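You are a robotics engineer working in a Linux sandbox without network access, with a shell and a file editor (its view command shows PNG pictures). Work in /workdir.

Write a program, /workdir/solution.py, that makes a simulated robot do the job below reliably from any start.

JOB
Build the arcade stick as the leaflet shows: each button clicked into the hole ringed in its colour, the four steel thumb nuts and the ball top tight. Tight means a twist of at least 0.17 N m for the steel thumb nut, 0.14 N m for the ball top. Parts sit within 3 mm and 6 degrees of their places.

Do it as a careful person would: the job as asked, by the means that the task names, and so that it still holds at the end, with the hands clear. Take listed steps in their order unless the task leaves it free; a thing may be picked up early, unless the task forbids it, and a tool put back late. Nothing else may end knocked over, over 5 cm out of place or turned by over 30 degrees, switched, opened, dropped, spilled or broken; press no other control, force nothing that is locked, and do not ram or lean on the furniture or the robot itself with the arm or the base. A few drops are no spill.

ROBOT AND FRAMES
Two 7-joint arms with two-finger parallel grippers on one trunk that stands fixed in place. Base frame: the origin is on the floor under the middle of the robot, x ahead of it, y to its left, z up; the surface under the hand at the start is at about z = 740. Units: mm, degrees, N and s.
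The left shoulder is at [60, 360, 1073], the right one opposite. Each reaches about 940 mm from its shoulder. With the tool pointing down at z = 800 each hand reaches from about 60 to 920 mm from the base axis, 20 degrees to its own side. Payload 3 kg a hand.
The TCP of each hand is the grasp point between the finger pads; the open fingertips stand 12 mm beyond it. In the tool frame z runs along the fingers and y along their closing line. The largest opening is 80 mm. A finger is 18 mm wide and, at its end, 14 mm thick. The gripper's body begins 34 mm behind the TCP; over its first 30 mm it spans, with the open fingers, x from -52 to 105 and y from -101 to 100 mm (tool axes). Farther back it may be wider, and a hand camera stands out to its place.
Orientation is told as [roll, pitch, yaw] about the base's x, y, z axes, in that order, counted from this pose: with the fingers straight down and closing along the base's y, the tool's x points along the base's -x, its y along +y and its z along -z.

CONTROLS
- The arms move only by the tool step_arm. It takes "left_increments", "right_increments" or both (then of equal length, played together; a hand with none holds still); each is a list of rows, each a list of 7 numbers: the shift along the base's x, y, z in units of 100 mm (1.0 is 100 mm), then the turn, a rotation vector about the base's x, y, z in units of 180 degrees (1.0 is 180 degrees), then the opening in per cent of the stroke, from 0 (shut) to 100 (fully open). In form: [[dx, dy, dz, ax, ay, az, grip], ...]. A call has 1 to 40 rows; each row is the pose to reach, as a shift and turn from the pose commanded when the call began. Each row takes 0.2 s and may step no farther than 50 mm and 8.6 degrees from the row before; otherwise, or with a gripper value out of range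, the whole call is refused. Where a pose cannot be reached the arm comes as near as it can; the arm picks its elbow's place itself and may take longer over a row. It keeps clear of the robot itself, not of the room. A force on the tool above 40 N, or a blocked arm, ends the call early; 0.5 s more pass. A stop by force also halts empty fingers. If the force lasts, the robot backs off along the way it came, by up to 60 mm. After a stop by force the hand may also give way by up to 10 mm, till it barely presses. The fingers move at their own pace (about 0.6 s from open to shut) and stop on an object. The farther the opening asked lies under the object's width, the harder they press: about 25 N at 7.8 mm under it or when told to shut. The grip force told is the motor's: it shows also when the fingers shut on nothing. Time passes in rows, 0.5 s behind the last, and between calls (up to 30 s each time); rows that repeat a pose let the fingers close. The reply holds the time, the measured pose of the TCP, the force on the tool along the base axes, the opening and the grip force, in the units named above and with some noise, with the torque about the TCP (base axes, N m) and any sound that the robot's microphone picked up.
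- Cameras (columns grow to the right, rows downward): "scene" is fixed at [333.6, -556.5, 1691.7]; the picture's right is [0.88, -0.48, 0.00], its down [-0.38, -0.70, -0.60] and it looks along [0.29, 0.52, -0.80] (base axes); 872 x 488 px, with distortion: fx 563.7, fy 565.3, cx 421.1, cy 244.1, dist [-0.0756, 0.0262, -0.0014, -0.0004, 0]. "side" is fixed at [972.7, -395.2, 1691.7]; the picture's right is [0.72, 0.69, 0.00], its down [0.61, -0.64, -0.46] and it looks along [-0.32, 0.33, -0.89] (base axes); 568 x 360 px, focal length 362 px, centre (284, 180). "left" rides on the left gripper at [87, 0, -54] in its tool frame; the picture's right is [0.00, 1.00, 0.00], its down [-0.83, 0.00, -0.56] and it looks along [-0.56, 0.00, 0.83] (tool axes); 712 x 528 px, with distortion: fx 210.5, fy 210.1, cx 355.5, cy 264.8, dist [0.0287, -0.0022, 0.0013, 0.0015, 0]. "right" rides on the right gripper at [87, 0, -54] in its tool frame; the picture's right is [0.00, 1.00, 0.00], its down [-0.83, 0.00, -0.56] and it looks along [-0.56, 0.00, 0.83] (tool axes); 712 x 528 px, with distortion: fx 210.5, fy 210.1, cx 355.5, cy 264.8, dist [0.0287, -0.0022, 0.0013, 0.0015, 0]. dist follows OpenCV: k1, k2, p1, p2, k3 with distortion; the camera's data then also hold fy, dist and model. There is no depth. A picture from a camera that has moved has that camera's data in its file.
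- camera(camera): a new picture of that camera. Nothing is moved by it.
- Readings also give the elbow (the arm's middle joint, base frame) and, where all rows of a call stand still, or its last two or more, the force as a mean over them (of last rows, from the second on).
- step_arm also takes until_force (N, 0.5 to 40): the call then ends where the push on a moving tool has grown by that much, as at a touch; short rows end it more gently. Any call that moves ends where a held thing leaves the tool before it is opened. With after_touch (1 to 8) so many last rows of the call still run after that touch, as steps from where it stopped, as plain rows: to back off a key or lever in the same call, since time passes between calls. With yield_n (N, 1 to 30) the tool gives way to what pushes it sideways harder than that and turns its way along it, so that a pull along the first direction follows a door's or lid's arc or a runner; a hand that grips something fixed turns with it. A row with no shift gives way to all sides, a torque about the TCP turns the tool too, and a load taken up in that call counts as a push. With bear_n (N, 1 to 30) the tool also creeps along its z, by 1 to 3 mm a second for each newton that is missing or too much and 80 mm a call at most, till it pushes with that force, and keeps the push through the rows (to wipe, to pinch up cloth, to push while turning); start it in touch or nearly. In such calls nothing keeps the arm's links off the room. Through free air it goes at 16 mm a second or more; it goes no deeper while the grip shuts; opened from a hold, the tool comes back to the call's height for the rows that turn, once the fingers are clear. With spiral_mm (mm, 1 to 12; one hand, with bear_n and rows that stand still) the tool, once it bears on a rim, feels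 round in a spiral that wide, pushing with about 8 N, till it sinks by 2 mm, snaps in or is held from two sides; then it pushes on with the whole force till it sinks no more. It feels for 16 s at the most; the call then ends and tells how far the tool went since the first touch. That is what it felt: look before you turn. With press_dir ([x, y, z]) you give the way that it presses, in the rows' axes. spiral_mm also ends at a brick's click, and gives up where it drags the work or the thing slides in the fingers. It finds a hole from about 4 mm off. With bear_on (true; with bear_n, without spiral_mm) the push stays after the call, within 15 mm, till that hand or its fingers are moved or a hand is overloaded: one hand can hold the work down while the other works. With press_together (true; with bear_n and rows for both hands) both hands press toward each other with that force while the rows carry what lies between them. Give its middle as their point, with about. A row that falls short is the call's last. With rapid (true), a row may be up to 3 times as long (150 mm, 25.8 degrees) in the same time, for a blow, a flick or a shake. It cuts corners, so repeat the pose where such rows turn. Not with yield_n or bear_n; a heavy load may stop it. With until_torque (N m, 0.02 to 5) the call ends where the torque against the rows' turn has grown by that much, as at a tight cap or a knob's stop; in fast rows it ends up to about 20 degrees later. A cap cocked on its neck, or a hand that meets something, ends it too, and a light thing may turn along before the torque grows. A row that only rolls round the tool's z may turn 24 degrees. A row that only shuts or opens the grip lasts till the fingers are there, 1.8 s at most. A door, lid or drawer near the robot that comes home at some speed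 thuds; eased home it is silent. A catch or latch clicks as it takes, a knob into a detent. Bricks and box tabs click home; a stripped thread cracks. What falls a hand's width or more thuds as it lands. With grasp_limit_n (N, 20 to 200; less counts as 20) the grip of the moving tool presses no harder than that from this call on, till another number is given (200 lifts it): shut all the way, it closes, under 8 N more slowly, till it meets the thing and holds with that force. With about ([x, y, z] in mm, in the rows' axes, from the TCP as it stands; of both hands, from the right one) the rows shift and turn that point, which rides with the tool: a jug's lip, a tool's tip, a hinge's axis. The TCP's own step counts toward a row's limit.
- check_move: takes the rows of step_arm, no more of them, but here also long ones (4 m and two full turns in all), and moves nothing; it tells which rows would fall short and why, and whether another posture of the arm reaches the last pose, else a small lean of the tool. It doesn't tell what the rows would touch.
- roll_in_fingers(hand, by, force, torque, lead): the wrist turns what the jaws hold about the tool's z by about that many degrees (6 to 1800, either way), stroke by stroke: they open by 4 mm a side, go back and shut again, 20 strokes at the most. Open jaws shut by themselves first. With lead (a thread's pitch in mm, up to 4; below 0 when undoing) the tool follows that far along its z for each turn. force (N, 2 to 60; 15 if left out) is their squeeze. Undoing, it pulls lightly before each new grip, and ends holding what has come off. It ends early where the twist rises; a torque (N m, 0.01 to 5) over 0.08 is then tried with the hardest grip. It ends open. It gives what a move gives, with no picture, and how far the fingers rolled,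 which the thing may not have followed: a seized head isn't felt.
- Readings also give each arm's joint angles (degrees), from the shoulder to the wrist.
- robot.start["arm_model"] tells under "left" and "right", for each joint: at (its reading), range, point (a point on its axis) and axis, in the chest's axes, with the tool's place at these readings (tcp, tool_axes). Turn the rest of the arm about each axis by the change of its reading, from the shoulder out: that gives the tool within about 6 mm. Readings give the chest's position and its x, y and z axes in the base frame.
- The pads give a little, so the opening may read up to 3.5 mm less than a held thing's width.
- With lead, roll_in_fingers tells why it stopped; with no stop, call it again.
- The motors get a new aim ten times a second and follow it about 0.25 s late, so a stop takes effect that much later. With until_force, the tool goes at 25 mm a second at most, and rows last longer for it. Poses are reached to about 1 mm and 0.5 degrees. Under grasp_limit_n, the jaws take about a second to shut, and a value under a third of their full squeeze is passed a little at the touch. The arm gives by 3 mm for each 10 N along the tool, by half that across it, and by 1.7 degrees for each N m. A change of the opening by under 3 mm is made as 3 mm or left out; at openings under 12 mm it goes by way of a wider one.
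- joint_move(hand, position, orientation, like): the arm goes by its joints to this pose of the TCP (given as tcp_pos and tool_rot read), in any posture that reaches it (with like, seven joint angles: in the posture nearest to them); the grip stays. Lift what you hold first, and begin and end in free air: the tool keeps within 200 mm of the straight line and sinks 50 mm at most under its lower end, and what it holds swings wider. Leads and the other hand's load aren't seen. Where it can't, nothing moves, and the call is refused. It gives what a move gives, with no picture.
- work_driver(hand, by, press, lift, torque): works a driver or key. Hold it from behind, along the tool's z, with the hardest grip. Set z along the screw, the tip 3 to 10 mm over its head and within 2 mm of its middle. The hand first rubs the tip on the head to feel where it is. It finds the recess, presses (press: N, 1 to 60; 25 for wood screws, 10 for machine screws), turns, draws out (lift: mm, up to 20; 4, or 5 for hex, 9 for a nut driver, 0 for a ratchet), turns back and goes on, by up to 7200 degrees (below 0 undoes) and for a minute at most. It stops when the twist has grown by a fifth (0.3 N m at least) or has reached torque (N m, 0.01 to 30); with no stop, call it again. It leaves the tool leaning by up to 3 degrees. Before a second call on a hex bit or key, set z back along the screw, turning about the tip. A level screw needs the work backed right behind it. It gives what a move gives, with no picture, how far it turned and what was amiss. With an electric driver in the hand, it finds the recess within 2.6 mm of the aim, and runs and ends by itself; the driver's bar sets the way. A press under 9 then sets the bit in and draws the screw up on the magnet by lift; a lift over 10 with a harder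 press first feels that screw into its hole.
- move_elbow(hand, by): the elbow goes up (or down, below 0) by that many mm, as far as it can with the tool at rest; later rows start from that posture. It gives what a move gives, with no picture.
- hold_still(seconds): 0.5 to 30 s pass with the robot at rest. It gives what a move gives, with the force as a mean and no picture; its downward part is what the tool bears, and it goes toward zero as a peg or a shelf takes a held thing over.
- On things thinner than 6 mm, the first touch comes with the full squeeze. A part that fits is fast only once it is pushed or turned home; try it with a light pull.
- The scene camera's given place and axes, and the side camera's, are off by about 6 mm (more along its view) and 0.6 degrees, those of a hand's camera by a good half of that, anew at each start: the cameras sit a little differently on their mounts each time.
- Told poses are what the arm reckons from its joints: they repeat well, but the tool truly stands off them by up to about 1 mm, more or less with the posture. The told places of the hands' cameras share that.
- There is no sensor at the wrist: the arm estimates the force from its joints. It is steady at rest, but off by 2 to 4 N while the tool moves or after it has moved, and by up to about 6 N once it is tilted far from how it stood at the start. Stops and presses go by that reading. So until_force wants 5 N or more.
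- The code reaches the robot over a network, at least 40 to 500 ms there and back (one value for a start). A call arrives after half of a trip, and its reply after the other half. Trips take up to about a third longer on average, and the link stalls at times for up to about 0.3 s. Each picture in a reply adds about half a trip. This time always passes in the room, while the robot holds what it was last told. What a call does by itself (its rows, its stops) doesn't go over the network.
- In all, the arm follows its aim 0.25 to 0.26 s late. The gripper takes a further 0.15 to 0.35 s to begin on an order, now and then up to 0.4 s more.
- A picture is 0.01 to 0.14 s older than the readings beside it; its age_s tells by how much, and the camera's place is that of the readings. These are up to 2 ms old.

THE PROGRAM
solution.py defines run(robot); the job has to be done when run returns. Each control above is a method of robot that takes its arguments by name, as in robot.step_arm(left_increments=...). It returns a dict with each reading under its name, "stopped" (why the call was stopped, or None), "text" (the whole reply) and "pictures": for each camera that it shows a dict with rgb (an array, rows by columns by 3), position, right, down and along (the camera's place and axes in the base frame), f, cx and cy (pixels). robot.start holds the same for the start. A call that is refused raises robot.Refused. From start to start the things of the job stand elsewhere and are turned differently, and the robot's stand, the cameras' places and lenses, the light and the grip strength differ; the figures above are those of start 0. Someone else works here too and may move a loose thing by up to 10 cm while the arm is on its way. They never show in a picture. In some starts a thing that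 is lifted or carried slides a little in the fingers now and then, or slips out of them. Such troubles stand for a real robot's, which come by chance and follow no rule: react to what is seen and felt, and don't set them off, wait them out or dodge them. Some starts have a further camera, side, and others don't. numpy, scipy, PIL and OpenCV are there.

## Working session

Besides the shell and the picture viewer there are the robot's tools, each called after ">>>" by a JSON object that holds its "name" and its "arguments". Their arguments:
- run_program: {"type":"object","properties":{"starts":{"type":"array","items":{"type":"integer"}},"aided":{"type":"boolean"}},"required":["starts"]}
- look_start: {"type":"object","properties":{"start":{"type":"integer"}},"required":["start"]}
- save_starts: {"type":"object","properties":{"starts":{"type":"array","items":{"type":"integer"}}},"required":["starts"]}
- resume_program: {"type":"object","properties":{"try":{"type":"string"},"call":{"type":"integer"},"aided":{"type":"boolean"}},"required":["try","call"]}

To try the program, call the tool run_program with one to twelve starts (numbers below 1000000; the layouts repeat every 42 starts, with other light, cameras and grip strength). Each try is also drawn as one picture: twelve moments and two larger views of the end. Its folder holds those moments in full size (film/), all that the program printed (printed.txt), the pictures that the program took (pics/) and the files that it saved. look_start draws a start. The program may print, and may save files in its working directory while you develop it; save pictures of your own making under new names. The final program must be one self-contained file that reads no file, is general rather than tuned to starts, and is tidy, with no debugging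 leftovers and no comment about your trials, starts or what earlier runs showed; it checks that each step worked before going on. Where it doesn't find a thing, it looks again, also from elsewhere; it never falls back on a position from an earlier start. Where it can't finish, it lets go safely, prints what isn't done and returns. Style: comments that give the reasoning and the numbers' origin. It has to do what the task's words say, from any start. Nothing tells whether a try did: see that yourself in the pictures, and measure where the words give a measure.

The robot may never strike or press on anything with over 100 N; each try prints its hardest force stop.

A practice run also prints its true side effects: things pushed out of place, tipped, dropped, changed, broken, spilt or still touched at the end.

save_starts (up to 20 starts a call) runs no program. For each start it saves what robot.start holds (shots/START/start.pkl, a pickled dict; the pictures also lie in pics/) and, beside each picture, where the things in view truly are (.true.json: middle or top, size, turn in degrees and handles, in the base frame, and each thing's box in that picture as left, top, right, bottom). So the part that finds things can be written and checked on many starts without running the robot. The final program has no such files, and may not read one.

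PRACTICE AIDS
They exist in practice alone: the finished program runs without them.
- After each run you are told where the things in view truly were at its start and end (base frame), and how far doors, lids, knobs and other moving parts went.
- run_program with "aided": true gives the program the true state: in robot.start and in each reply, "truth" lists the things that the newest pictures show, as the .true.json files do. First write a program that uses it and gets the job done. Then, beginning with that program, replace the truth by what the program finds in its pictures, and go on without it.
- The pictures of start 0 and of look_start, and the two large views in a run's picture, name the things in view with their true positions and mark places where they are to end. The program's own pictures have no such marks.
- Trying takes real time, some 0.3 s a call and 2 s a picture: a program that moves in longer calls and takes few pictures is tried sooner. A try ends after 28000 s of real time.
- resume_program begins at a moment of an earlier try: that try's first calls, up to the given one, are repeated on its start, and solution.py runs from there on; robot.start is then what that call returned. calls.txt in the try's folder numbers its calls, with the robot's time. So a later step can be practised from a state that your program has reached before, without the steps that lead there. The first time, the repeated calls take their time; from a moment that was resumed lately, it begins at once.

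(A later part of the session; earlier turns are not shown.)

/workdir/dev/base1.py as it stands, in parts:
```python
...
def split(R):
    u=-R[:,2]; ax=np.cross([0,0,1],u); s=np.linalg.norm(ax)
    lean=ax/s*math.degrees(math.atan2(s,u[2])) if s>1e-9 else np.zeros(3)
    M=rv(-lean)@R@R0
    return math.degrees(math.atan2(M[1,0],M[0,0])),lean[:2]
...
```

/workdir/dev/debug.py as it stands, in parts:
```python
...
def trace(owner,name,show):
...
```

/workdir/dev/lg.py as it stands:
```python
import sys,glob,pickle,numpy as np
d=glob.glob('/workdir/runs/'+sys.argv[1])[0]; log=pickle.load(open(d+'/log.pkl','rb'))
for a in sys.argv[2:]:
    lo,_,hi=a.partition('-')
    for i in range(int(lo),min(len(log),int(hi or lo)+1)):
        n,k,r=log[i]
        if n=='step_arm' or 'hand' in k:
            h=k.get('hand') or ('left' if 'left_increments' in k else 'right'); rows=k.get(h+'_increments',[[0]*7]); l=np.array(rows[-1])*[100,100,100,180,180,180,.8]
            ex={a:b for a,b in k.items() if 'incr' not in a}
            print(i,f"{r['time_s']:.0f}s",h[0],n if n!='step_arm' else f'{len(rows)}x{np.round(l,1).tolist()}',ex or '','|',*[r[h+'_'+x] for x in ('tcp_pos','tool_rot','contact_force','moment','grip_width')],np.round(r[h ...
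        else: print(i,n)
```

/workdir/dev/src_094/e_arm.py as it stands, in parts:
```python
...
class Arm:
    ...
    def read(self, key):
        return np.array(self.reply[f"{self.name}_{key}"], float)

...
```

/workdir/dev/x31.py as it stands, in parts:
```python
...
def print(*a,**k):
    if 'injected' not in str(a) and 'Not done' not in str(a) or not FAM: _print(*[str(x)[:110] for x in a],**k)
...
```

```bash
cd /workdir/dev; sed -n 50,100p /workdir/runs/094_start165/trace.txt | cut -c1-170; echo; sed -n 121,150p /workdir/runs/094_start171/trace.txt | cut -c1-170; python3 lg.py 094_start171 306-314 | cut -c1-260
```

```text
180 292s locate (697.0,-53.4,739.6) y-90.1 t0.0
180 292s mount ok
181 292s best_grasp panel grips left cost 1.6 w20.0 at (731.0,251.4,771.3) y70.1 t0.1 to (691.8,-54.3,789.6) y-32.1 t0.0
184 298s follow (729.1,256.6,767.4) y12.1 t0.1 0.81 e1.00 True
186 301s follow (729.1,256.7,767.1) y12.1 t0.2 0.84 e1.00 True
189 306s touch left 0.1 (731.0,251.4,771.2) y69.7 t0.2 F[-1.2  0.3  1.3]  
191 308s pick [-4.09  3.56  4.05] [ 0.18  0.23 57.77] w20.1 f32.2
194 315s check_held [-4.07  3.49  4.19] [ 0.08  0.19 57.92] w19.9
199 321s touch left 17.4 (692.2,-54.6,803.2) y-32.4 t0.4 F[-1.1  2.   0.9] stop 
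204 326s touch left 17.4 (691.4,-53.2,803.2) y-32.0 t0.4 F[-0.2  1.3  2.9] stop 
209 331s touch left 17.4 (693.3,-55.4,803.2) y-32.4 t0.0 F[-0.9  1.3  2.2] stop 
214 337s touch left 17.3 (691.3,-55.3,803.1) y-31.9 t0.0 F[-1.3 -0.1  1.1] stop 
219 342s touch left 17.2 (692.5,-53.7,803.0) y-32.4 t0.2 F[-1.6  0.7  0.8] stop 
224 347s touch left 17.3 (690.7,-54.9,803.1) y-32.0 t0.4 F[-1.2  0.5  4. ] stop 
229 353s touch left 17.2 (691.7,-53.4,803.0) y-32.5 t0.3 F[-1.2  0.5  1.7] stop 
234 358s touch left 17.7 (692.4,-55.6,803.5) y-32.0 t0.1 F[-1.1 -0.9  0.3] stop 
239 364s touch left 17.3 (692.9,-54.1,803.1) y-32.0 t0.2 F[-0.7 -0.3  0.2] stop 
244 369s touch left 17.2 (690.4,-53.7,803.0) y-32.5 t0.1 F[-1.8  2.5  0.3] stop 
249 374s touch left 17.4 (693.3,-55.4,803.2) y-32.0 t0.1 F[-1.   1.6  1.7] stop 
254 380s touch left 17.1 (689.3,-54.4,802.9) y-32.5 t0.1 F[-1.1  1.1  1.6] stop 
259 385s touch left 17.3 (690.8,-52.5,803.1) y-32.0 t0.1 F[-1.6  0.5 -0.1] stop 
264 390s touch left 17.3 (693.1,-55.8,803.1) y-32.0 t0.3 F[-1.6 -0.2  2.3] stop 
269 395s touch left 17.2 (694.1,-54.2,803.0) y-32.5 t0.3 F[-1.2  1.7  3.1] stop 
274 401s touch left 17.2 (691.2,-55.1,803.0) y-32.0 t0.3 F[-2.3  0.8  2.1] stop 
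279 406s touch left 17.3 (693.1,-52.9,803.1) y-32.1 t0.3 F[-2.6  1.4  3.8] stop 
284 411s touch left 17.0 (689.7,-52.9,802.8) y-32.3 t0.4 F[-1.   2.2  1.8] stop 
289 417s touch left 17.3 (694.4,-56.3,803.1) y-32.3 t0.1 F[-1.8  1.3  2.2] stop 
294 422s touch left 17.3 (690.8,-55.0,803.1) y-32.2 t0.2 F[-1.2  0.9  1.4] stop 
300 428s touch left 16.9 (691.5,-51.8,802.7) y-32.3 t0.1 F[-0.9  0.3  0.6] stop 
305 434s touch left 17.0 (691.4,-56.2,802.8) y-32.2 t0.2 F[-0.9  0.6  0.5] stop 
310 439s touch left 17.3 (694.3,-53.3,803.1) y-32.2 t0.2 F[-1.9  0.4  2. ] stop 
310 439s lower TROUBLE the panel does not go in
310 439s mount TROUBLE the panel does not go in
315 455s touch left 8.2 (731.4,251.5,771.5) y70.2 t0.2 F[-1.7  0.8  2.3] stop 
316 457s put_down ok
325 471s take_stock thumb  738,-382 0.92; thumb  710,-214 0.79; ball t 903,-374 1.00; sleeve 836,-469 0.77; blue b 763,-260 0.75; washer 844,-159 0.74; red bu 772,-334 0.
325 471s recover done
326 471s best_grasp panel grips left cost 1.7 w20.0 at (731.4,251.6,771.1) y70.3 t0.0 to (691.8,-54.3,789.6) y-32.1 t0.0
329 479s follow (729.8,256.7,767.5) y12.3 t0.1 0.82 e0.99 True
331 481s follow (729.8,256.8,767.1) y12.2 t0.3 0.83 e0.99 True
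334 486s touch left -0.3 (731.7,252.5,770.8) y70.2 t0.6 F[-0.2  1.2  1.6]  
336 488s pick [-4.19  3.45  3.71] [-0.67 -0.11 57.67] w20.1 f32.1
339 496s check_held [-4.2   3.42  3.76] [-0.8  -0.11 57.72] w19.9
344 502s touch left 17.3 (691.6,-54.4,802.8) y-32.7 t1.0 F[0.  0.6 0.7] stop 
349 507s touch left 17.2 (691.2,-53.9,802.7) y-32.2 t0.9 F[-1.   1.6  1.2] stop 
354 512s touch left 17.6 (692.7,-54.8,803.1) y-32.2 t0.6 F[-0.7  1.3 -0.1] stop 
359 518s touch left 17.4 (691.1,-55.0,802.9) y-32.7 t0.7 F[-0.8  1.6 -1.5] stop 
363 522s touch left 17.4 (692.0,-53.7,802.9) y-32.2 t0.8 F[-0.6  2.3  0.9] stop 
368 528s touch left 17.5 (690.3,-55.0,803.0) y-32.2 t0.8 F[-0.3  1.1  1.3] stop 
373 532s touch left 17.2 (691.1,-52.2,802.7) y-32.5 t0.8 F[-1.   1.9  0.9] stop 
378 538s touch left 17.5 (691.7,-54.7,803.0) y-32.6 t0.9 F[-0.8  0.6  0.6] stop 

438 1016s search done
438 1016s recover done
438 1016s best_grasp thumb nut grips none
441 1036s best_grasp thumb nut pinches right cost 5.9 w21.1 at (675.9,-61.9,810.3) y131.4 t22.9 to (357.5,143.1,756.7) y144.3 t42.9
443 1042s follow (666.0,-50.8,798.2) y48.6 t65.8 0.20 e0.63 True
445 1044s follow (666.1,-50.7,798.8) y48.4 t67.8 0.41 e0.77 True
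448 1050s touch left -0.0 (675.4,-60.6,809.9) y131.7 t23.0 F[0.6 1.2 2.3]  
450 1051s pick [-8.02  1.16 16.03] [-32.72 -36.13  78.02] w20.9 f34.9
455 1068s touch left 6.0 (357.7,143.4,756.9) y144.7 t43.0 F[0.  0.2 1.4] stop 
456 1070s put_down ok
457 1070s best_grasp thumb nut grips right cost 1.4 w21.3 at (361.1,139.5,753.2) y106.8 t0.0 to (660.5,-57.7,803.2) y75.9 t0.0
460 1075s follow (361.9,141.4,739.9) y61.8 t0.0 0.62 e0.65 True
462 1078s follow (362.0,141.4,740.0) y61.8 t0.0 0.36 e0.47 True
465 1084s touch left 0.3 (361.9,141.5,753.5) y106.7 t0.0 F[-0.2  0.9  2. ]  
467 1085s pick [ 0.06  0.03 13.44] [ 0.11  0.08 44.94] w21.2 f35.6
470 1092s check_held [ 0.06  0.03 13.63] [ 0.11  0.08 44.94] w21.2
470 1092s locate (591.5,53.2,740.0) y-89.1 t0.0
472 1094s check_held [ 0.06  0.03 13.53] [ 0.11  0.08 44.94] w21.2
476 1104s start_thread (1,) [0.63 0.33 7.26] F[1.3 0.1 6.1] []
501 1193s STOP roll_in_fingers the twist at the wrist rose to the torque asked for
501 1193s feels_twist True ['fingers rolled: 0.0', 'strokes: 2']
501 1193s screw ok
504 1196s locate (591.2,53.9,739.7) y-89.1 t0.0
504 1196s mount ok
505 1196s best_grasp red button grips right cost 0.8 w23.2 at (570.0,-222.7,776.7) y60.0 t0.0 to (598.9,72.0,804.1) y60.9 t0.0
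508 1203s follow (570.8,-222.9,739.7) y0.0 t0.0 0.86 e0.87 True
510 1206s follow (570.7,-223.0,739.0) y0.0 t0.0 0.80 e0.81 True
513 1211s touch left 0.5 (571.0,-223.0,776.5) y60.3 t0.1 F[-0.1  0.8  2.4] stop 
515 1213s pick [ 0.49  0.17 37.75] [ 0.05  0.08 60.29] w23.0 f35.2
518 1221s check_held [ 0.49  0.17 37.75] [ 0.05  0.08 60.29] w23.0
306 camera
307 685s r 3x[-0.0, 0.0, -16.1, -0.0, 0.0, 0.0, 0.0]  | [659.4, -58.3, 816.0] [-0.3, 0.1, -137.6] [1.1, 0.9, 1.5] [-0.19, 0.01, -0.09] 21.2 [-5, 49, 36, 96, -36, 48, -175] 
308 686s r 2x[0.0, 0.0, -2.5, 0.0, 0.0, 0.0, 0.0]  | [659.5, -58.3, 813.7] [-0.3, 0.1, -137.6] [0.9, 0.6, 1.1] [-0.18, 0.08, -0.11] 21.2 [-5, 49, 36, 96, -37, 47, -175] 
309 688s r 2x[0.5, 0.1, 0.0, 0.0, 0.0, 0.0, 0.0]  | [660.2, -57.8, 813.2] [-0.3, 0.1, -137.6] [1.1, 0.6, 1.3] [-0.24, -0.02, -0.07] 21.2 [-5, 49, 36, 96, -37, 48, -175] 
310 693s r 26x[0.0, 0.0, -6.4, 0.0, 0.0, 0.0, 0.0]  | [661.3, -57.6, 810.7] [-0.2, 0.3, -137.6] [0.7, -1.1, 10.4] [-0.02, 0.02, -0.16] 21.2 [-4, 49, 36, 96, -37, 47, -175] 
311 697s r 14x[2.0, 0.4, 3.0, 0.1, -0.3, 61.4, 0.0]  | [662.1, -57.5, 810.2] [0.0, 0.2, -76.4] [1.3, 0.7, 0.8] [-0.3, 0.12, -0.05] 21.2 [44, 44, -19, 97, 20, 43, 91] 
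312 701s r 16x[-0.7, 0.2, -0.0, 0.2, 0.2, -61.0, 31.2]  | [661.6, -57.6, 809.8] [-0.3, 0.2, -136.9] [1.8, 0.4, 1.1] [-0.21, 0.17, -0.07] 31.0 [-4, 49, 36, 96, -37, 47, -176] 
313 703s r 4x[0.0, 0.0, 0.0, 0.0, -0.0, -0.0, 0.0] {'grasp_limit_n': 200.0} | [665.4, -61.8, 811.4] [0.3, 0.5, -137.6] [7.5, -5.0, 2.4] [-0.34, -0.06, -0.11] 12.6 [-4, 49, 35, 96, -37, 47, -175] 
314 705s r 4x[0.0, 0.0, 0.0, 0.0, -0.0, -0.0, 20.6]  | [665.6, -61.8, 811.4] [0.3, 0.5, -137.6] [0.9, 1.1, 0.5] [-0.27, 0.02, -0.13] 20.9 [-4, 49, 35, 96, -37, 47, -175] 
```

```bash
cd /workdir/dev; cat src/e_arm.py
```

```text
# ---------------------------------------------------------------- the arms

class Trouble(Exception):
    """Something did not work out; the text says what was seen or felt."""


class Impasse(Trouble):
    """Another try would not help."""


DOWN = np.diag([-1.0, 1.0, -1.0, 1.0])      # the tool's axes when it points down with yaw 0
REACH = 714.0       # from the shoulder to the wrist, 2 mm short of a stretched arm
LOST = "the held thing left the tool"
YAW_PLAY = 152.0    # the last joint turns 164 degrees either way from its middle
PARKING_Z = TABLE_Z + 340   # level with the shoulders, where a hand can swing round freely


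def tool_pose(aim):
    """An aim is x, y, z, the lean about the base's x and y, and a yaw that counts whole turns."""
    return shift(*aim[:3]) @ turn(aim[3], aim[4], 0) @ turn(0, 0, aim[5]) @ DOWN


def raised(pose, height):
    return shift(0, 0, height) @ pose


def at_height(pose, z):
    return raised(pose, z - pose[2, 3])


def is_steep(tool):
    return tilt_of(tool @ DOWN) > 25


def straightened(tool):
    return upright(*tool[:3, 3], yaw_of(tool @ DOWN)) @ DOWN


class Arm:
    def __init__(self, robot, name):
        self.robot, self.name, self.reply = robot, name, robot.start
        self.side = 1 if name == "left" else -1
        self.shoulder = np.array(robot.start["chest position"]) + [60, 360 * self.side, 0]
        self.parking = upright(330, 560 * self.side, PARKING_Z) @ DOWN
        self.aim, self.opening = self.aim_for(self.told()), float(self.read("grip_width"))
        self.mount = self.told_mount = inverse(self.told()) @ camera_pose(robot.start["pictures"][name])
        self.table_tint = None
        self.held = None        # the part in the fingers, with its pose in the tool's frame
        self.held_width = 0.0
        self.heard = ""         # the sounds since this was last cleared
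        self.fell_short = False

    def read(self, key):
        return np.array(self.reply[f"{self.name}_{key}"], float)

    def told(self):
        pose = shift(*self.read("tcp_pos"))
        pose[:3, :3] = Rotation.from_euler("xyz", self.read("tool_rot"), degrees=True).as_matrix()
        return pose @ DOWN

    @property
    def pose(self):
        return tool_pose(self.aim)

    def to_shoulder(self, pose):
        """From the wrist, across the tool and back along it. The wrist lies 207 behind the TCP and 88 off its axis."""
        x, y, z = (self.shoulder - pose[:3, 3]) @ pose[:3, :3]
        return math.hypot(x, y) - 88, -z - 207

    def stretch(self, pose):
        return math.hypot(*self.to_shoulder(pose))

    def bend(self, pose):
        """The sixth joint's reading with the elbow up, from the triangle of upper arm (326) and forearm (393)."""
        (across, back), far = self.to_shoulder(pose), min(max(self.stretch(pose), 70), REACH)
        return 78 - math.degrees(math.acos((393 ** 2 + far ** 2 - 326 ** 2) / (2 * 393 * far)) + math.atan2(back, across))

    def twist(self, pose):
        """About how far the last joint is from the middle of its range. The forearm is taken to
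        come from the shoulder's side, and to slope down the more the elbow is bent."""
        x, y, _ = (self.shoulder + UP * 2 * max(0, REACH - self.stretch(pose)) - pose[:3, 3]) @ pose[:3, :3]
        return wrap(math.degrees(math.atan2(y, x)) + 45 * self.side)

    def aim_for(self, pose):
        level, (x, y, _) = pose @ DOWN, pose[:3, 3] - self.shoulder
        lean = unit(np.array([-level[1, 2], level[0, 2]])) * tilt_of(level)
        wound = math.degrees(math.atan2(y, x)) - 45 * self.side + self.twist(pose)
        return np.array([*pose[:3, 3], *lean, wound + wrap(yaw_of(level) - wound)])

    def overreach(self, pose):
        """Below 0 where the arm should get there, with fingers and wrist clear of where the other one is parked.
        A tool that leans outward straightens the wrist, which then runs into its ends."""
        across = -pose[1, 3] * self.side + max(0, 207 * pose[1, 2] * self.side)
        return max(self.stretch(pose) - REACH, abs(self.twist(pose)) - YAW_PLAY - 8, across - 250,
                   min(tilt_of(pose @ DOWN) - 3, 10 - self.bend(pose)))

    def can_follow(self, poses):
        """Asks the robot, which knows its joints' ends, whether a whole way is in reach."""
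        aims = self.rows_to(poses, 40)
        steps = self.steps([(aim, self.opening) for aim in aims[::-1][::1 + len(aims) // 40][::-1]])
        for before, row in itertools.pairwise(steps[self.name + "_increments"]):
            # The check takes the turns as they stand, so past a half turn they have to go on growing.
            short = np.array(row[3:6])
            row[3:6] = min(short, short - 2 * unit(short), key=lambda way: np.linalg.norm(way - before[3:6])).tolist()
        try:
            return "every row is in reach" in self.robot.check_move(**steps)["text"]
        except self.robot.Refused:      # more turning than it will check
            return False

    def drawn_in(self, pose, reach):
        """The pose, moved back along x until the arm stretches no farther than this."""
        while self.stretch(pose) > reach and pose[0, 3] > 300:
            pose = shift(-4, 0, 0) @ pose
        return pose

    def steps(self, rows):
        back = inverse(self.pose)
        steps = [[*(aim[:3] - self.aim[:3]) / 100, *rotvec_of(tool_pose(aim) @ back) / 180, opening / 0.8]
                 for aim, opening in rows]
        return {self.name + "_increments": np.array(steps).tolist()}

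    def order(self, control, **arguments):
        try:
            self.reply = getattr(self.robot, control)(**arguments)
        except self.robot.Refused as refusal:
            raise Trouble(f"the robot refused: {refusal}") from refusal
        self.heard += f" {self.reply.get('heard', '')}"

    def play(self, rows, **guards):
        """Plays (aim, opening) rows. Gives why they were cut short, or None."""
        for first in range(0, len(rows), 40):
            batch = rows[first:first + 40]
            self.order("step_arm", **self.steps(batch), **guards)
            self.aim, self.opening = batch[-1]
            why = self.reply["stopped"] or ("out of reach" if "out of reach" in self.reply["text"] else "")
            if why:
                self.aim = self.aim_for(self.told())
                self.fell_short |= why == "out of reach"
            if self.held and (LOST in why or self.read("grip_width") < self.held_width / 2):
                name, self.held = self.held.kind.name, None
                raise Trouble(f"the {name} has slipped out of the fingers")
            if why:
                return why
        return None

    def rows_to(self, poses, pace, start=None):
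        """Rows of at most pace mm and 8.4 degrees."""
        rows, start = [], self.aim if start is None else start
        for end in map(self.aim_for, poses):
            way = end - start
            count = math.ceil(max(np.linalg.norm(way[:3]) / pace, (np.linalg.norm(way[3:5]) + abs(way[5])) / 8.4))
            rows += [start + way * (k + 1) / count for k in range(count)]
            start = end
        return rows or [start]

    def glide(self, poses, pace, opening=None, rest=0, **guards):
        """Goes by these poses, and stands still for rest rows. Gives why it was cut short, or None."""
        aims = self.rows_to(poses, pace)
        return self.play([(aim, self.opening if opening is None else opening) for aim in aims + aims[-1:] * rest], **guards)

    def move(self, *poses, opening=None, pace=40.0, rest=0):
        """Goes through free air, where nothing should stop it."""
        why = self.glide(poses, pace, opening, rest)
        if why and LOST in why and len(poses) == 1:     # told late, of a part that was let go on purpose
            self.move(*poses, opening=opening, pace=pace, rest=rest)
        elif why:
            raise Trouble(f"the {self.name} arm was stopped on its way: {why}")

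    def lift_elbow(self):
        """Near the shoulder the elbow swings aside and stays there, till a joint runs out of range.
        While the upper arm leans back, a small swing is enough to wind it up."""
        _, lean, swing = self.read("joint angles")[:3]
        if (45 if lean > 0 else 15) < abs(swing) < 110:
            self.order("move_elbow", hand=self.name, by=200)

    def is_wound_up(self):
        """Passing its upright, the upper arm may go half round between the first and the third joint."""
        return max(np.abs(self.read("joint angles")[[0, 2]])) > 100

    def unwind(self):
        """Parks in the posture nearest to the first one; the hand swings wide, so it needs free air."""
        self.order("joint_move", hand=self.name, position=self.parking[:3, 3].tolist(), orientation=[0, 0, 0],
                   like=list(self.robot.start[f"{self.name}_joint angles"]))
        self.aim = self.aim_for(self.told())

    def settle(self, pose):
        """Goes to a pose and makes up for the last tenths of a millimetre, which friction leaves,
        and for the arm's give at an earlier stop, by which the robot's aim differs from this one."""
        self.move(pose, pace=10, rest=1)
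        error = (self.told() - pose)[:3, 3]
        error[2] *= abs(error[2]) > 1
        if np.linalg.norm(error) > 0.25:
            self.aim[:3] += error
            self.move(pose, rest=1)

    def touch(self, pose, force=6.0, pace=1.0):
        """Goes toward a pose till it meets something. Gives how much of the way is left.

        The joints' friction alone sometimes stops it, so a stop counts only when it comes again.
        """
        before = math.inf
        while True:
            why = self.glide([pose], pace, until_force=force)
            left = float((pose[:3, 3] - self.told()[:3, 3]) @ pose[:3, 2])
            if not why or left < 1 or left > before - 0.7:
                return left
            before = left

    def rise(self, z):
        """Goes straight up by feel. Gives False where something holds it back."""
        top = self.drawn_in(at_height(self.pose, z), REACH)
        return z <= self.aim[2] or "force" not in (self.glide([top], 5, until_force=15) or "")

    def grip(self, opening, **limit):
        """Moves the fingers alone, and gives the opening that they come to."""
        self.play([(self.aim, opening)] * 4, **limit)
        return float(self.read("grip_width"))

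    def feels_twist(self, twist, squeeze):
        """Has the robot turn what is between the fingers. Gives whether that took this twist."""
        self.order("roll_in_fingers", hand=self.name, by=60, torque=twist, lead=PITCH, force=squeeze)
        self.aim, self.opening = self.aim_for(self.told()), float(self.read("grip_width"))
        return "the twist at the wrist rose" in (self.reply["stopped"] or "")

    def look(self):
        picture = self.robot.camera(camera=self.name)["pictures"][self.name]
        tool = camera_pose(picture) @ inverse(self.told_mount)
        view = View(picture, tool, self.mount, float(self.read("grip_width")), self.table_tint)
        self.table_tint = view.table_tint
        return view
```

```bash
cd /workdir/dev; sed -n 100,125p /workdir/runs/094_start165/trace.txt | cut -c1-170; ls /workdir/runs/094_start165; for r in /workdir/runs/09[14]_*; do python3 - "$r" <<'E'
import sys,re
L=open(sys.argv[1]+'/trace.txt').read().split('\n')
out=[];on=False
for l in L:
    if 'best_grasp panel grips' in l and 'none' not in l: on=True;n=0;arm=l.split('grips ')[1][:1]
    if on and ' touch ' in l: n+=1
    if on and (' mount ' in l): out.append(f'{arm}{n-1}');on=False
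print(sys.argv[1][-12:],out)
E
done
```

```text
378 538s touch left 17.5 (691.7,-54.7,803.0) y-32.6 t0.9 F[-0.8  0.6  0.6] stop 
383 543s touch left 17.6 (693.8,-54.4,803.0) y-32.1 t0.7 F[-0.7  0.4  0.9] stop 
388 548s touch left 17.7 (690.6,-53.2,803.2) y-32.7 t0.6 F[-1.2  0.7 -0.2] stop 
393 554s touch left 17.7 (693.1,-55.5,803.2) y-32.2 t0.9 F[-0.6  0.6  2.4] stop 
398 559s touch left 17.7 (690.2,-54.3,803.2) y-32.5 t0.9 F[-3.3  2.1  6.7] stop 
405 567s touch left 8.0 (690.5,-52.1,793.5) y-32.1 t0.8 F[-1.4  1.9  1. ] stop 
405 567s lower ok
409 572s locate (695.9,-51.5,741.4) y-89.9 t0.0
409 572s mount ok
412 576s locate (696.0,-51.1,741.4) y-89.9 t0.0
412 576s read_rings ['red', 'blu', 'yel', 'whi', 'blu', 'red', 'whi', 'yel']
415 582s best_grasp thumb nut grips right cost 1.3 w21.3 at (674.8,-375.2,753.6) y-45.0 t0.0 to (628.8,60.8,804.6) y105.1 t0.0
416 584s lift_elbow [-20. -40. -15. 153. -10.  67. -28.]
418 587s follow (675.3,-375.6,740.2) y0.0 t0.0 0.62 e0.62 True
420 590s follow (675.2,-375.7,739.8) y0.0 t0.0 0.35 e0.45 True
422 594s touch left -0.2 (674.9,-375.4,752.8) y-44.7 t0.2 F[-0.5 -1.   0.4]  
424 596s pick [-0.43  0.02 13.07] [  0.15   0.22 -44.73] w21.1 f31.8
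427 605s check_held [-0.43  0.01 13.27] [  0.15   0.22 -44.73] w21.1
427 605s locate (693.8,-49.9,740.0) y-90.0 t0.0
428 607s lift_elbow [  13.   35.   22.  110.  -21.   39. -184.]
430 610s check_held [-0.44 -0.01 13.35] [  0.15   0.22 -44.73] w21.1
434 618s start_thread (1,) [-0.82 -0.08  5.65] F[-4.6 -1.2  6. ] []
474 747s STOP roll_in_fingers the twist at the wrist rose to the torque asked for
474 747s feels_twist True ['fingers rolled: 2.0', 'strokes: 2']
474 747s screw ok
477 750s locate (693.0,-50.3,739.7) y-89.7 t0.0
calls.txt
film
film.png
log.pkl
pics
printed.txt
solution.py
trace.txt
091_start143 ['l1']
091_start144 ['l1']
091_start154 ['l1']
091_start156 ['l1']
091_start157 ['l1']
091_start158 ['l1']
091_start159 ['l1']
091_start160 ['l1']
091_start172 ['l1']
091_start214 ['l1']
/091_start46 ['l1']
/091_start55 ['l1']
094_start161 ['l1']
094_start162 ['l1']
094_start163 ['l1']
094_start164 ['l1']
094_start165 ['l23', 'l13']
094_start166 ['l1']
094_start167 ['l1']
094_start168 ['l1']
094_start169 ['l1']
094_start170 ['l1']
094_start171 ['l1']
094_start173 ['l1']
```

```bash
cd /workdir/dev; cat src/b_models.py | sed -n 1,170p
```

```text
# ---------------------------------------------------------------- the parts
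# Sizes measured on the kit. Each frame has its origin under the part's middle, z up.

STUDS = [(x, y) for x in (-112, 112) for y in (-67, 67)]
LEVER_HOLE = (-76, -4)
BIG_HOLES = [(-18, 8), (-18, -30), (20, 20), (20, -18), (58, 20), (58, -18), (96, 14), (96, -24)]
SMALL_HOLES = [(-8, 58), (26, 58)]
RIM_Z = 46.0          # top of the case's walls, on which the panel lies
PANEL_TOP = 4.0
STUD_TOP = 58.5
PITCH = 1.0           # of the studs' threads and the lever's
SHAFT_TOP = 81.0      # tip of the lever's thread over its own foot
NUT_TOP = 12.8
CATCHES = 21.0        # a button sinks this far into its hole before they hold it up
BALL_MIDDLE = 16.0
WASHER_PEG = (-66, 0, 22)       # its top, on the tray


def case_shape():
    walls = [Box(-125, 125, side * 77, side * 80, 0, RIM_Z) for side in (-1, 1)]
    walls += [Box(side * 122, side * 125, -80, 80, 0, RIM_Z) for side in (-1, 1)]
    posts = [Box(x / 112 * 102, x / 112 * 122, y / 67 * 57, y / 67 * 77, 0, RIM_Z) for x, y in STUDS]
    studs = [Cylinder(3, RIM_Z, STUD_TOP, x, y) for x, y in STUDS]
    marks = [rectangle(-125, 125, -80, 80, RIM_Z), rectangle(4, 86, -24, 14, 6.4)]     # rim, grey plate
    marks += [circle(x, -5, 14.3, 5) for x in (12, 78)]           # the board's standoffs
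    return Shape(walls + posts + studs + [Box(-122, 122, -77, 77, 0, 6)], marks, drawn=studs)


def panel_shape():
    marks = [circle(x, y, PANEL_TOP, 18) for x, y in BIG_HOLES]     # the coloured rings
    marks += [circle(x, y, PANEL_TOP, 11.8) for x, y in SMALL_HOLES + [LEVER_HOLE]]
    marks += [circle(x, y, PANEL_TOP, 3.5) for x, y in STUDS]
    marks.append(rectangle(-142, 142, -80, 80, PANEL_TOP))
    return Shape([Box(-142, 142, -80, 80, 0, PANEL_TOP)], marks, drawn=[])


def button_shape(body, flange, plunger):
    """Body, flange and plunger, with their rounded rims where pictures show them; the top is at 30."""
    return Shape([Cylinder(body, 0.9, 22.6, taper=1.5), Cylinder(flange, 22.6, 24), Cylinder(plunger, 24, 29)])


def tray_shape():
    """The wooden tray, with pegs for the washer and the sleeve and two rails for the board."""
    props = [Cylinder(5, 6, 22, -66), Cylinder(3.3, 6, 21, -22), Box(22, 27, -12, 12, 6, 15), Box(64, 69, -12, 12, 6, 15)]
    return Shape([Box(-95, 95, -35, 35, 0, 6)] + props, [rectangle(-95, 95, -35, 35, 6)], drawn=props)


def rest_shape():
    """Two blocks and a flat bar between them, in the frame of the panel that lies on them."""
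    return Shape([Box(side * 115, side * 129, -56, 56, -26, 0) for side in (-1, 1)] + [Box(-116, 116, -17, 17, -26, -20)])


def board_shape():
    """The circuit board with its USB socket and its long connector."""
    sockets = [(10, 21.8, 1.7, 17.2, 12), (-22, 22, -15.8, -9, 10)]
    solids = [Box(-40, 40, -18, 18, 0, 1.7)] + [Box(*plan, 1.7, top) for *plan, top in sockets]
    marks = [circle(-33, 0, 1.7, 1.9), circle(33, 0, 1.7, 2.9)] + [rectangle(*socket) for socket in sockets]
    return Shape(solids, marks, drawn=solids[:1])


def lever_shape():
    """A box of switches between two plates, the collar, the shaft and its thread."""
    solids = [Box(-28, 28, -28, 28, 0, 25.5), Cylinder(10.5, 25.5, 33), Cylinder(4.5, 33, 73), Cylinder(3, 73, SHAFT_TOP)]
    return Shape(solids, [rectangle(-28, 28, -28, 28, z) for z in (0, 3, 25.5)], drawn=solids[2:])


TABLE, RED, YELLOW, BLUE, DARK, PALE, WOOD, UNSEEN = range(8)       # kinds of colour in a picture


@dataclasses.dataclass(eq=False)
class Kind:
    name: str
    count: int
    shape: Shape
    colours: tuple      # what its pixels look like; the first is the commonest
    size: tuple         # length and width seen from above; no width for a round thing
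    levels: tuple       # heights over its foot that its body fills
    feet: tuple = (0,)  # heights over the table at which it may be found
    tilts: tuple = (0,)     # in which it may come to rest after a fall


def button_kind(name, colour):
    levels = (25,) if colour == PALE else (10, 23)      # a white one's sides take on the table's tint
    return Kind(name + " button", 2, button_shape(14.6, 16.5, 12.2), (colour,), (31, 0), levels, tilts=(0, 81, 180))


CASE = Kind("case", 1, case_shape(), (DARK, PALE), (250, 160), (4, 44))
PANEL = Kind("panel", 1, panel_shape(), (PALE, DARK), (284, 160), (4,), feet=(26, 0))
TRAY = Kind("tray", 1, tray_shape(), (WOOD, DARK, BLUE), (190, 70), (6,))
BOARD = Kind("board", 1, board_shape(), (BLUE, PALE, DARK), (80, 36), (2,), feet=(2, 9, 16))
LEVER = Kind("lever", 1, lever_shape(), (PALE, DARK), (56, 56), (10, 25), tilts=(0, 90, 115, 130))
NUT = Kind("thumb nut", 4, Shape([Cylinder(6.8, 0, 3.8), Cylinder(11, 3.8, NUT_TOP)], [circle(0, 0, z, 3) for z in (0, NUT_TOP)]),
           (PALE, DARK), (22, 0), (7, 12), tilts=(0, 90, 180))
SLEEVE = Kind("sleeve", 1, Shape([Cylinder(6.6, 0, 34.8)], [circle(0, 0, 34.8, 4.7)]), (DARK,), (13.5, 0), (10, 30),
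              feet=(0, 6), tilts=(0, 90))
WASHER = Kind("washer", 1, Shape([Cylinder(19, 0, 2)], [circle(0, 0, 2, 7.3)]), (DARK,), (38, 0), (2,), feet=(16, 6, 0))
BALL = Kind("ball top", 1, Shape([Sphere(16.85, BALL_MIDDLE)]), (RED,), (34, 0), (16,))
SMALL_BUTTON = Kind("black button", 2, button_shape(11.6, 13.5, 9.4), (DARK,), (25, 0), (10, 23), tilts=(0, 81, 180))
BUTTONS = {colour: button_kind(name, colour)
           for name, colour in (("red", RED), ("yellow", YELLOW), ("blue", BLUE), ("white", PALE))}
LEAFLET = Kind("leaflet", 1, Shape([Box(-150, 150, -210, 210, -2, 0)], [rectangle(-150, 150, -210, 210, 0)], drawn=[]),
               (PALE,), (310, 420), (0,))
PANEL_REST = Kind("panel's rest", 1, rest_shape(), (DARK,), (0, 0), (0,))
KINDS = [CASE, PANEL, TRAY, BOARD, LEVER, *BUTTONS.values(), SMALL_BUTTON, BALL, NUT, SLEEVE, WASHER]
FLOORS = {CASE: 6.0, PANEL: PANEL_TOP, TRAY: 6.0}       # level faces on which other things may lie


@dataclasses.dataclass(eq=False)
class Part:
    kind: Kind
    pose: np.ndarray
    score: float = 1.0      # how well its edges and its colour were seen
    edges: float = 1.0      # the edges alone

    @property
    def likeness(self):
        """The score for a second look. Colour counts for less in it, since shiny faces mirror what is round them."""
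        return math.sqrt(self.score * self.edges)

    @property
    def shape(self):
        return self.kind.shape

    @property
    def middle(self):
        return carry(self.pose, self.shape.cloud.mean(0))

    def covers(self, point):
        """Whether a point lies over or under it."""
        (x, y, _), (length, width) = np.abs(carry(inverse(self.pose), point)), self.kind.size
        return (x < length / 2 and y < width / 2) if width else math.hypot(x, y) < length / 2 + 3


def floor_under(parts, x, y):
    return max((part.pose[2, 3] + FLOORS[part.kind] for part in parts
                if part.kind in FLOORS and part.covers((x, y, TABLE_Z))), default=TABLE_Z)


# ---------------------------------------------------------------- the gripper, in the tool's frame

TIP = 12.0      # the fingertips stand this far beyond the TCP


@functools.lru_cache(maxsize=64)
def finger_boxes(opening):
    """Each finger is 14 thick at its pad and flares to 26 on its way up to the body."""
    half = opening / 2
    return [Box(-9, 9, side * (half + inner), side * (half + outer), z0, z1) for side in (-1, 1)
            for inner, outer, z0, z1 in ((0, 14.3, -5.2, TIP), (6, 19, -11, -5.2), (10, 23, -17, -11), (12, 26.3, -36, -17))]


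def finger_shape(opening):
    """What hides things from the hand's camera, which sees a pad end 9.6 beyond the TCP."""
    boxes = copy.deepcopy(finger_boxes(opening))
    for box in boxes:
        box.high[2] = min(box.high[2], 9.6)
    return Shape(boxes + [Box(-60, 33, -102, 102, -120, -37)])


def pad_shape(opening):
    """The dark pads' clearest edges: toward the finger, at the tip and at the far upper corner."""
    edges = [((8.4, 1.5, 9.6), (8.4, 8, 9.6)), ((8.4, 9.4, -4), (8.4, 9.4, 8.5)),
             ((-7.5, 8, -5.8), (7.5, 8, -5.8)), ((-8.4, 1.5, -5.8), (-8.4, 7.5, -5.8))]
    ends = np.array(edges) + [0, opening / 2, 0]
    return Shape([], [line(*pair * [1, side, 1]) for pair in ends for side in (-1, 1)])
```

```bash
cd /workdir/dev; sed -n 1,52p /workdir/runs/094_start165/trace.txt | cut -c1-150; cat /workdir/runs/094_start165/calls.txt | head -5; for r in /workdir/runs/09[14]_*; do python3 - "$r" <<'E'
import sys,re
L=open(sys.argv[1]+'/trace.txt').read().split('\n')
last=None;arm=None;o=[]
for i,l in enumerate(L):
    if 'best_grasp lever grips' in l and 'none' not in l: arm=l.split('grips ')[1][:1]
    if 'best_grasp panel grips' in l and 'none' not in l and not o: o=[arm,last]
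    if ' locate ' in l:
        last=l.split('locate ')[1][:27]
        if o and len(o)<5: o.append(last)
print(sys.argv[1][-8:],*o)
E
done
```

```text
3 7s lift_elbow [-24. -40. -12. 153.  -8.  66. -30.]
6 12s lift_elbow [  1.  -3.  37. 145.   3.  37.  36.]
31 47s lift_elbow [-30. -40.  -6. 154.  -4.  66. -33.]
47 68s take_stock panel 729,256 0.80; board 849,-31 0.89; thumb  738,-382 0.92; thumb  710,-214 0.79; ball t 903,-374 1.00; sleeve 836,-469 0.77; blue
47 68s survey case (695.2,-50.2,741.4) y-90.1 t0.2 mounts [ 88.5   -0.95 -55.53][-0.35  0.52 -0.11] [ 82.78   1.14 -44.4 ][-0.43  0.36 -0.27]
47 68s best_grasp board grips none
49 101s lift_elbow [  11.   58.   24.   60.  -22.   67. -132.]
51 106s best_grasp board pinches right cost 8.2 w18.6 at (828.5,-32.2,777.5) y-167.3 t15.4 to (461.6,80.1,760.1) y101.6 t15.6
52 107s lift_elbow [-58. -42.  19. 153.  14.  67. -49.]
54 114s follow (848.2,-28.7,755.8) y151.2 t0.3 0.94 e0.94 True
56 116s follow (848.6,-28.5,754.2) y151.3 t0.4 0.96 e0.96 True
59 121s touch left 0.0 (827.1,-29.7,774.3) y-167.4 t15.3 F[-0.4 -1.1  1.3]  
61 123s pick [15.69  4.86 24.6 ] [ -8.68 -13.42  41.04] w18.1 f31.8
66 137s touch left 7.4 (462.1,80.2,759.8) y101.5 t15.4 F[-0.5 -2.   1.2] stop 
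67 139s put_down ok
68 139s best_grasp board grips right cost 1.1 w43.2 at (475.5,51.1,755.0) y150.2 t0.0 to (675.7,-95.1,770.5) y-0.1 t0.2
71 143s follow (462.5,58.2,739.8) y58.4 t0.0 0.97 e0.97 True
73 146s follow (462.4,58.2,739.5) y58.5 t0.2 0.90 e0.95 True
76 151s touch left -0.2 (474.8,51.2,754.3) y148.6 t0.1 F[-0.8 -0.9  1. ]  
78 153s pick [-13.77  -0.03  14.54] [-0.54 -0.17 89.92] w43.1 f32.1
81 159s check_held [-13.81  -0.04  14.54] [-0.2  -0.09 89.99] w43.1
81 159s locate (694.5,-48.5,739.7) y-90.0 t0.0
83 161s check_held [-13.82  -0.05  14.56] [-0.43 -0.33 89.99] w43.1
88 169s touch left 4.1 (675.8,-93.2,768.4) y0.0 t0.4 F[-0.6 -0.4  1.2] stop 
88 169s lower ok
92 174s locate (694.5,-48.7,739.4) y-89.9 t0.0
92 174s mount ok
95 180s best_grasp lever grips left cost 4.1 w8.8 at (838.8,77.7,802.8) y-17.4 t10.1 to (689.5,28.2,807.3) y-44.9 t10.0
97 186s follow (841.9,76.9,740.8) y27.7 t0.1 0.49 e0.63 True
99 188s follow (842.2,76.7,740.7) y27.9 t0.1 0.45 e0.61 True
102 195s touch left -0.4 (840.7,76.7,802.2) y-16.9 t10.2 F[-0.9  0.2  1.7]  
104 197s pick [10.86  0.23 61.08] [ -4.18   9.51 -44.68] w8.6 f31.8
107 203s check_held [10.86  0.24 60.9 ] [ -4.18   9.51 -44.68] w8.6
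107 203s locate (697.1,-53.5,739.4) y-90.1 t0.0
109 205s check_held [10.85  0.25 59.5 ] [ -4.18   9.51 -44.68] w8.6
114 211s touch left 14.3 (693.4,23.1,816.3) y-45.0 t10.1 F[0.  0.7 0.9] stop 
119 217s touch left 13.5 (692.6,23.9,815.3) y-45.0 t10.1 F[-0.8 -0.2  0.3] stop 
124 223s touch left 15.0 (693.8,21.9,817.2) y-44.6 t9.9 F[0.4 2.2 1.9] stop 
129 229s touch left 15.8 (692.8,22.0,817.9) y-45.1 t10.5 F[-1.  -0.3  1.5] stop 
134 235s touch left 14.2 (693.4,22.9,816.2) y-45.1 t10.1 F[-1.2  1.4 -0.2] stop 
140 242s touch left 13.4 (692.3,23.2,815.2) y-44.9 t10.0 F[0.4 3.4 2.3] stop 
145 248s touch left 13.3 (693.0,23.8,815.1) y-44.9 t10.1 F[-1.4  1.4  1.3] stop 
150 254s touch left 15.9 (693.4,21.4,818.1) y-44.9 t10.3 F[-0.2  0.6  1.8] stop 
155 260s touch left 14.3 (693.9,22.6,816.4) y-44.9 t10.2 F[-1.9  0.5  1.4] stop 
160 266s touch left 12.8 (692.1,23.8,814.5) y-44.9 t9.7 F[-0.2  0.5  0. ] stop 
165 272s touch left 15.8 (694.6,21.2,818.2) y-44.9 t10.2 F[-0.8  3.1  0.8] stop 
170 278s touch left 13.9 (691.8,23.2,815.7) y-44.8 t10.5 F[-1.3  1.9  2.1] stop 
176 286s touch left 7.2 (692.5,24.2,808.8) y-44.9 t9.9 F[-1.5  0.8  1.2] stop 
176 286s lower ok
180 292s locate (697.0,-53.4,739.6) y-90.1 t0.0
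180 292s mount ok
181 292s best_grasp panel grips left cost 1.6 w20.0 at (731.0,251.4,771.3) y70.1 t0.1 to (691.8,-54.3,789.6) y-32.1 t0.0
1 2.8 s step_arm
2 5.9 s step_arm
3 7.0 s move_elbow
4 10.3 s step_arm
5 10.4 s camera
start143 l (595.0,100.2,740.1) y-90.0  (594.9,100.1,740.4) y-90.0  (595.0,100.1,740.4) y-90.0  (594.1,99.7,739.8) y-90.0 t
start144 l (645.2,100.2,740.1) y-90.0  (644.4,100.1,740.8) y-90.0  (644.1,100.2,740.7) y-90.1  (644.4,100.5,740.4) y-90.2 
start154 l (595.1,99.6,740.5) y-90.0 t (595.5,99.9,740.9) y-90.2 t (595.5,100.2,740.7) y-90.2  (594.2,100.8,740.8) y-90.1 
start156 l (595.2,0.0,739.6) y-89.9 t0 (594.5,-1.3,740.4) y-89.8 t (595.0,-0.7,740.1) y-89.8 t (594.2,0.0,740.0) y-90.0 t0
start157 l (595.5,0.1,740.2) y-89.9 t0 (595.3,0.2,740.4) y-89.9 t0 (595.5,0.5,740.6) y-89.9 t0 (595.3,0.7,740.2) y-90.0 t0
start158 l (595.2,-0.7,740.7) y-90.0 t (595.3,-0.8,740.5) y-89.8 t (595.3,-0.4,740.8) y-89.8 t (594.9,-1.5,740.4) y-90.0 t
start159 l (594.5,0.9,740.0) y-89.6 t0 (594.6,0.8,740.4) y-89.7 t0 (594.4,0.8,740.5) y-89.8 t0 (593.8,0.3,740.3) y-90.0 t0
start160 l (595.1,100.0,739.9) y-89.9  (595.4,100.2,739.8) y-89.8  (595.5,100.3,740.1) y-89.8  (595.4,100.8,739.9) y-89.9 
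start172 l (594.5,100.1,739.9) y-89.8  (594.3,99.9,740.4) y-89.7 t (594.3,99.9,740.3) y-89.8 t (594.2,100.5,739.8) y-89.8 
start214 l (595.1,100.3,740.4) y-90.0  (594.7,100.1,740.2) y-90.2  (594.6,100.3,740.3) y-90.2  (594.2,100.4,740.3) y-90.1 
_start46 l (595.6,99.9,739.5) y-89.9 t (596.1,99.6,740.0) y-89.9 t (596.0,99.7,740.0) y-89.9 t (596.4,99.6,739.9) y-89.9 t
_start55 l (595.3,49.8,739.6) y-90.0 t (595.5,49.6,739.7) y-90.2 t (595.3,50.0,739.7) y-90.2 t (595.7,48.4,740.0) y-90.4 t
start161 l (594.4,98.9,740.1) y-89.9 t (594.0,98.7,740.4) y-90.1 t (594.0,98.8,740.3) y-90.1 t (594.2,99.9,740.5) y-90.2 t
start162 l (645.3,0.3,740.3) y-89.9 t0 (646.1,0.3,740.3) y-89.9 t0 (646.0,0.4,740.1) y-89.9 t0 (644.8,-0.2,740.6) y-90.0 t
start163 l (595.6,50.3,739.5) y-90.0 t (595.8,50.2,740.3) y-89.7 t (595.9,50.2,740.5) y-89.8 t (594.8,49.1,739.8) y-89.9 t
start164 l (594.8,99.5,740.5) y-89.9 t (594.8,99.3,740.1) y-89.8 t (594.4,99.1,740.4) y-89.9 t (593.3,98.7,739.8) y-90.0 t
start165 l (697.0,-53.4,739.6) y-90.1  (695.9,-51.5,741.4) y-89.9  (696.0,-51.1,741.4) y-89.9  (693.8,-49.9,740.0) y-90.0 
start166 l (595.9,-49.7,740.1) y-89.9  (596.1,-49.3,740.2) y-89.8  (596.0,-50.4,740.7) y-89.8  (595.7,-49.5,740.6) y-90.0 
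start167 l (594.8,-0.1,739.8) y-90.0 t (594.5,0.6,740.2) y-89.9 t0 (594.6,0.6,740.0) y-89.9 t0 (594.2,-0.8,739.8) y-89.9 t
start168 l (645.5,49.1,740.7) y-90.0 t (646.0,48.9,741.0) y-90.0 t (646.0,48.9,740.9) y-90.0 t (645.7,49.1,740.5) y-90.0 t
start169 l (595.4,99.6,740.0) y-89.9 t (595.2,99.1,740.5) y-90.1 t (595.5,99.3,740.3) y-90.1 t (596.0,100.2,740.4) y-90.1 
start170 l (595.8,99.8,740.4) y-89.9 t (596.1,99.8,740.4) y-90.1 t (596.1,99.7,740.5) y-90.1 t (596.2,100.0,740.5) y-90.0 
start171 l (595.6,50.1,739.7) y-89.8 t (595.4,50.2,739.9) y-89.5 t (595.3,50.4,740.2) y-89.5 t (596.1,50.8,739.9) y-89.6 t
start173 l (645.8,-0.3,739.7) y-89.9 t (645.6,-0.9,740.3) y-90.0 t (645.8,-0.7,740.2) y-90.0 t (644.9,-2.1,739.9) y-90.3 t
```

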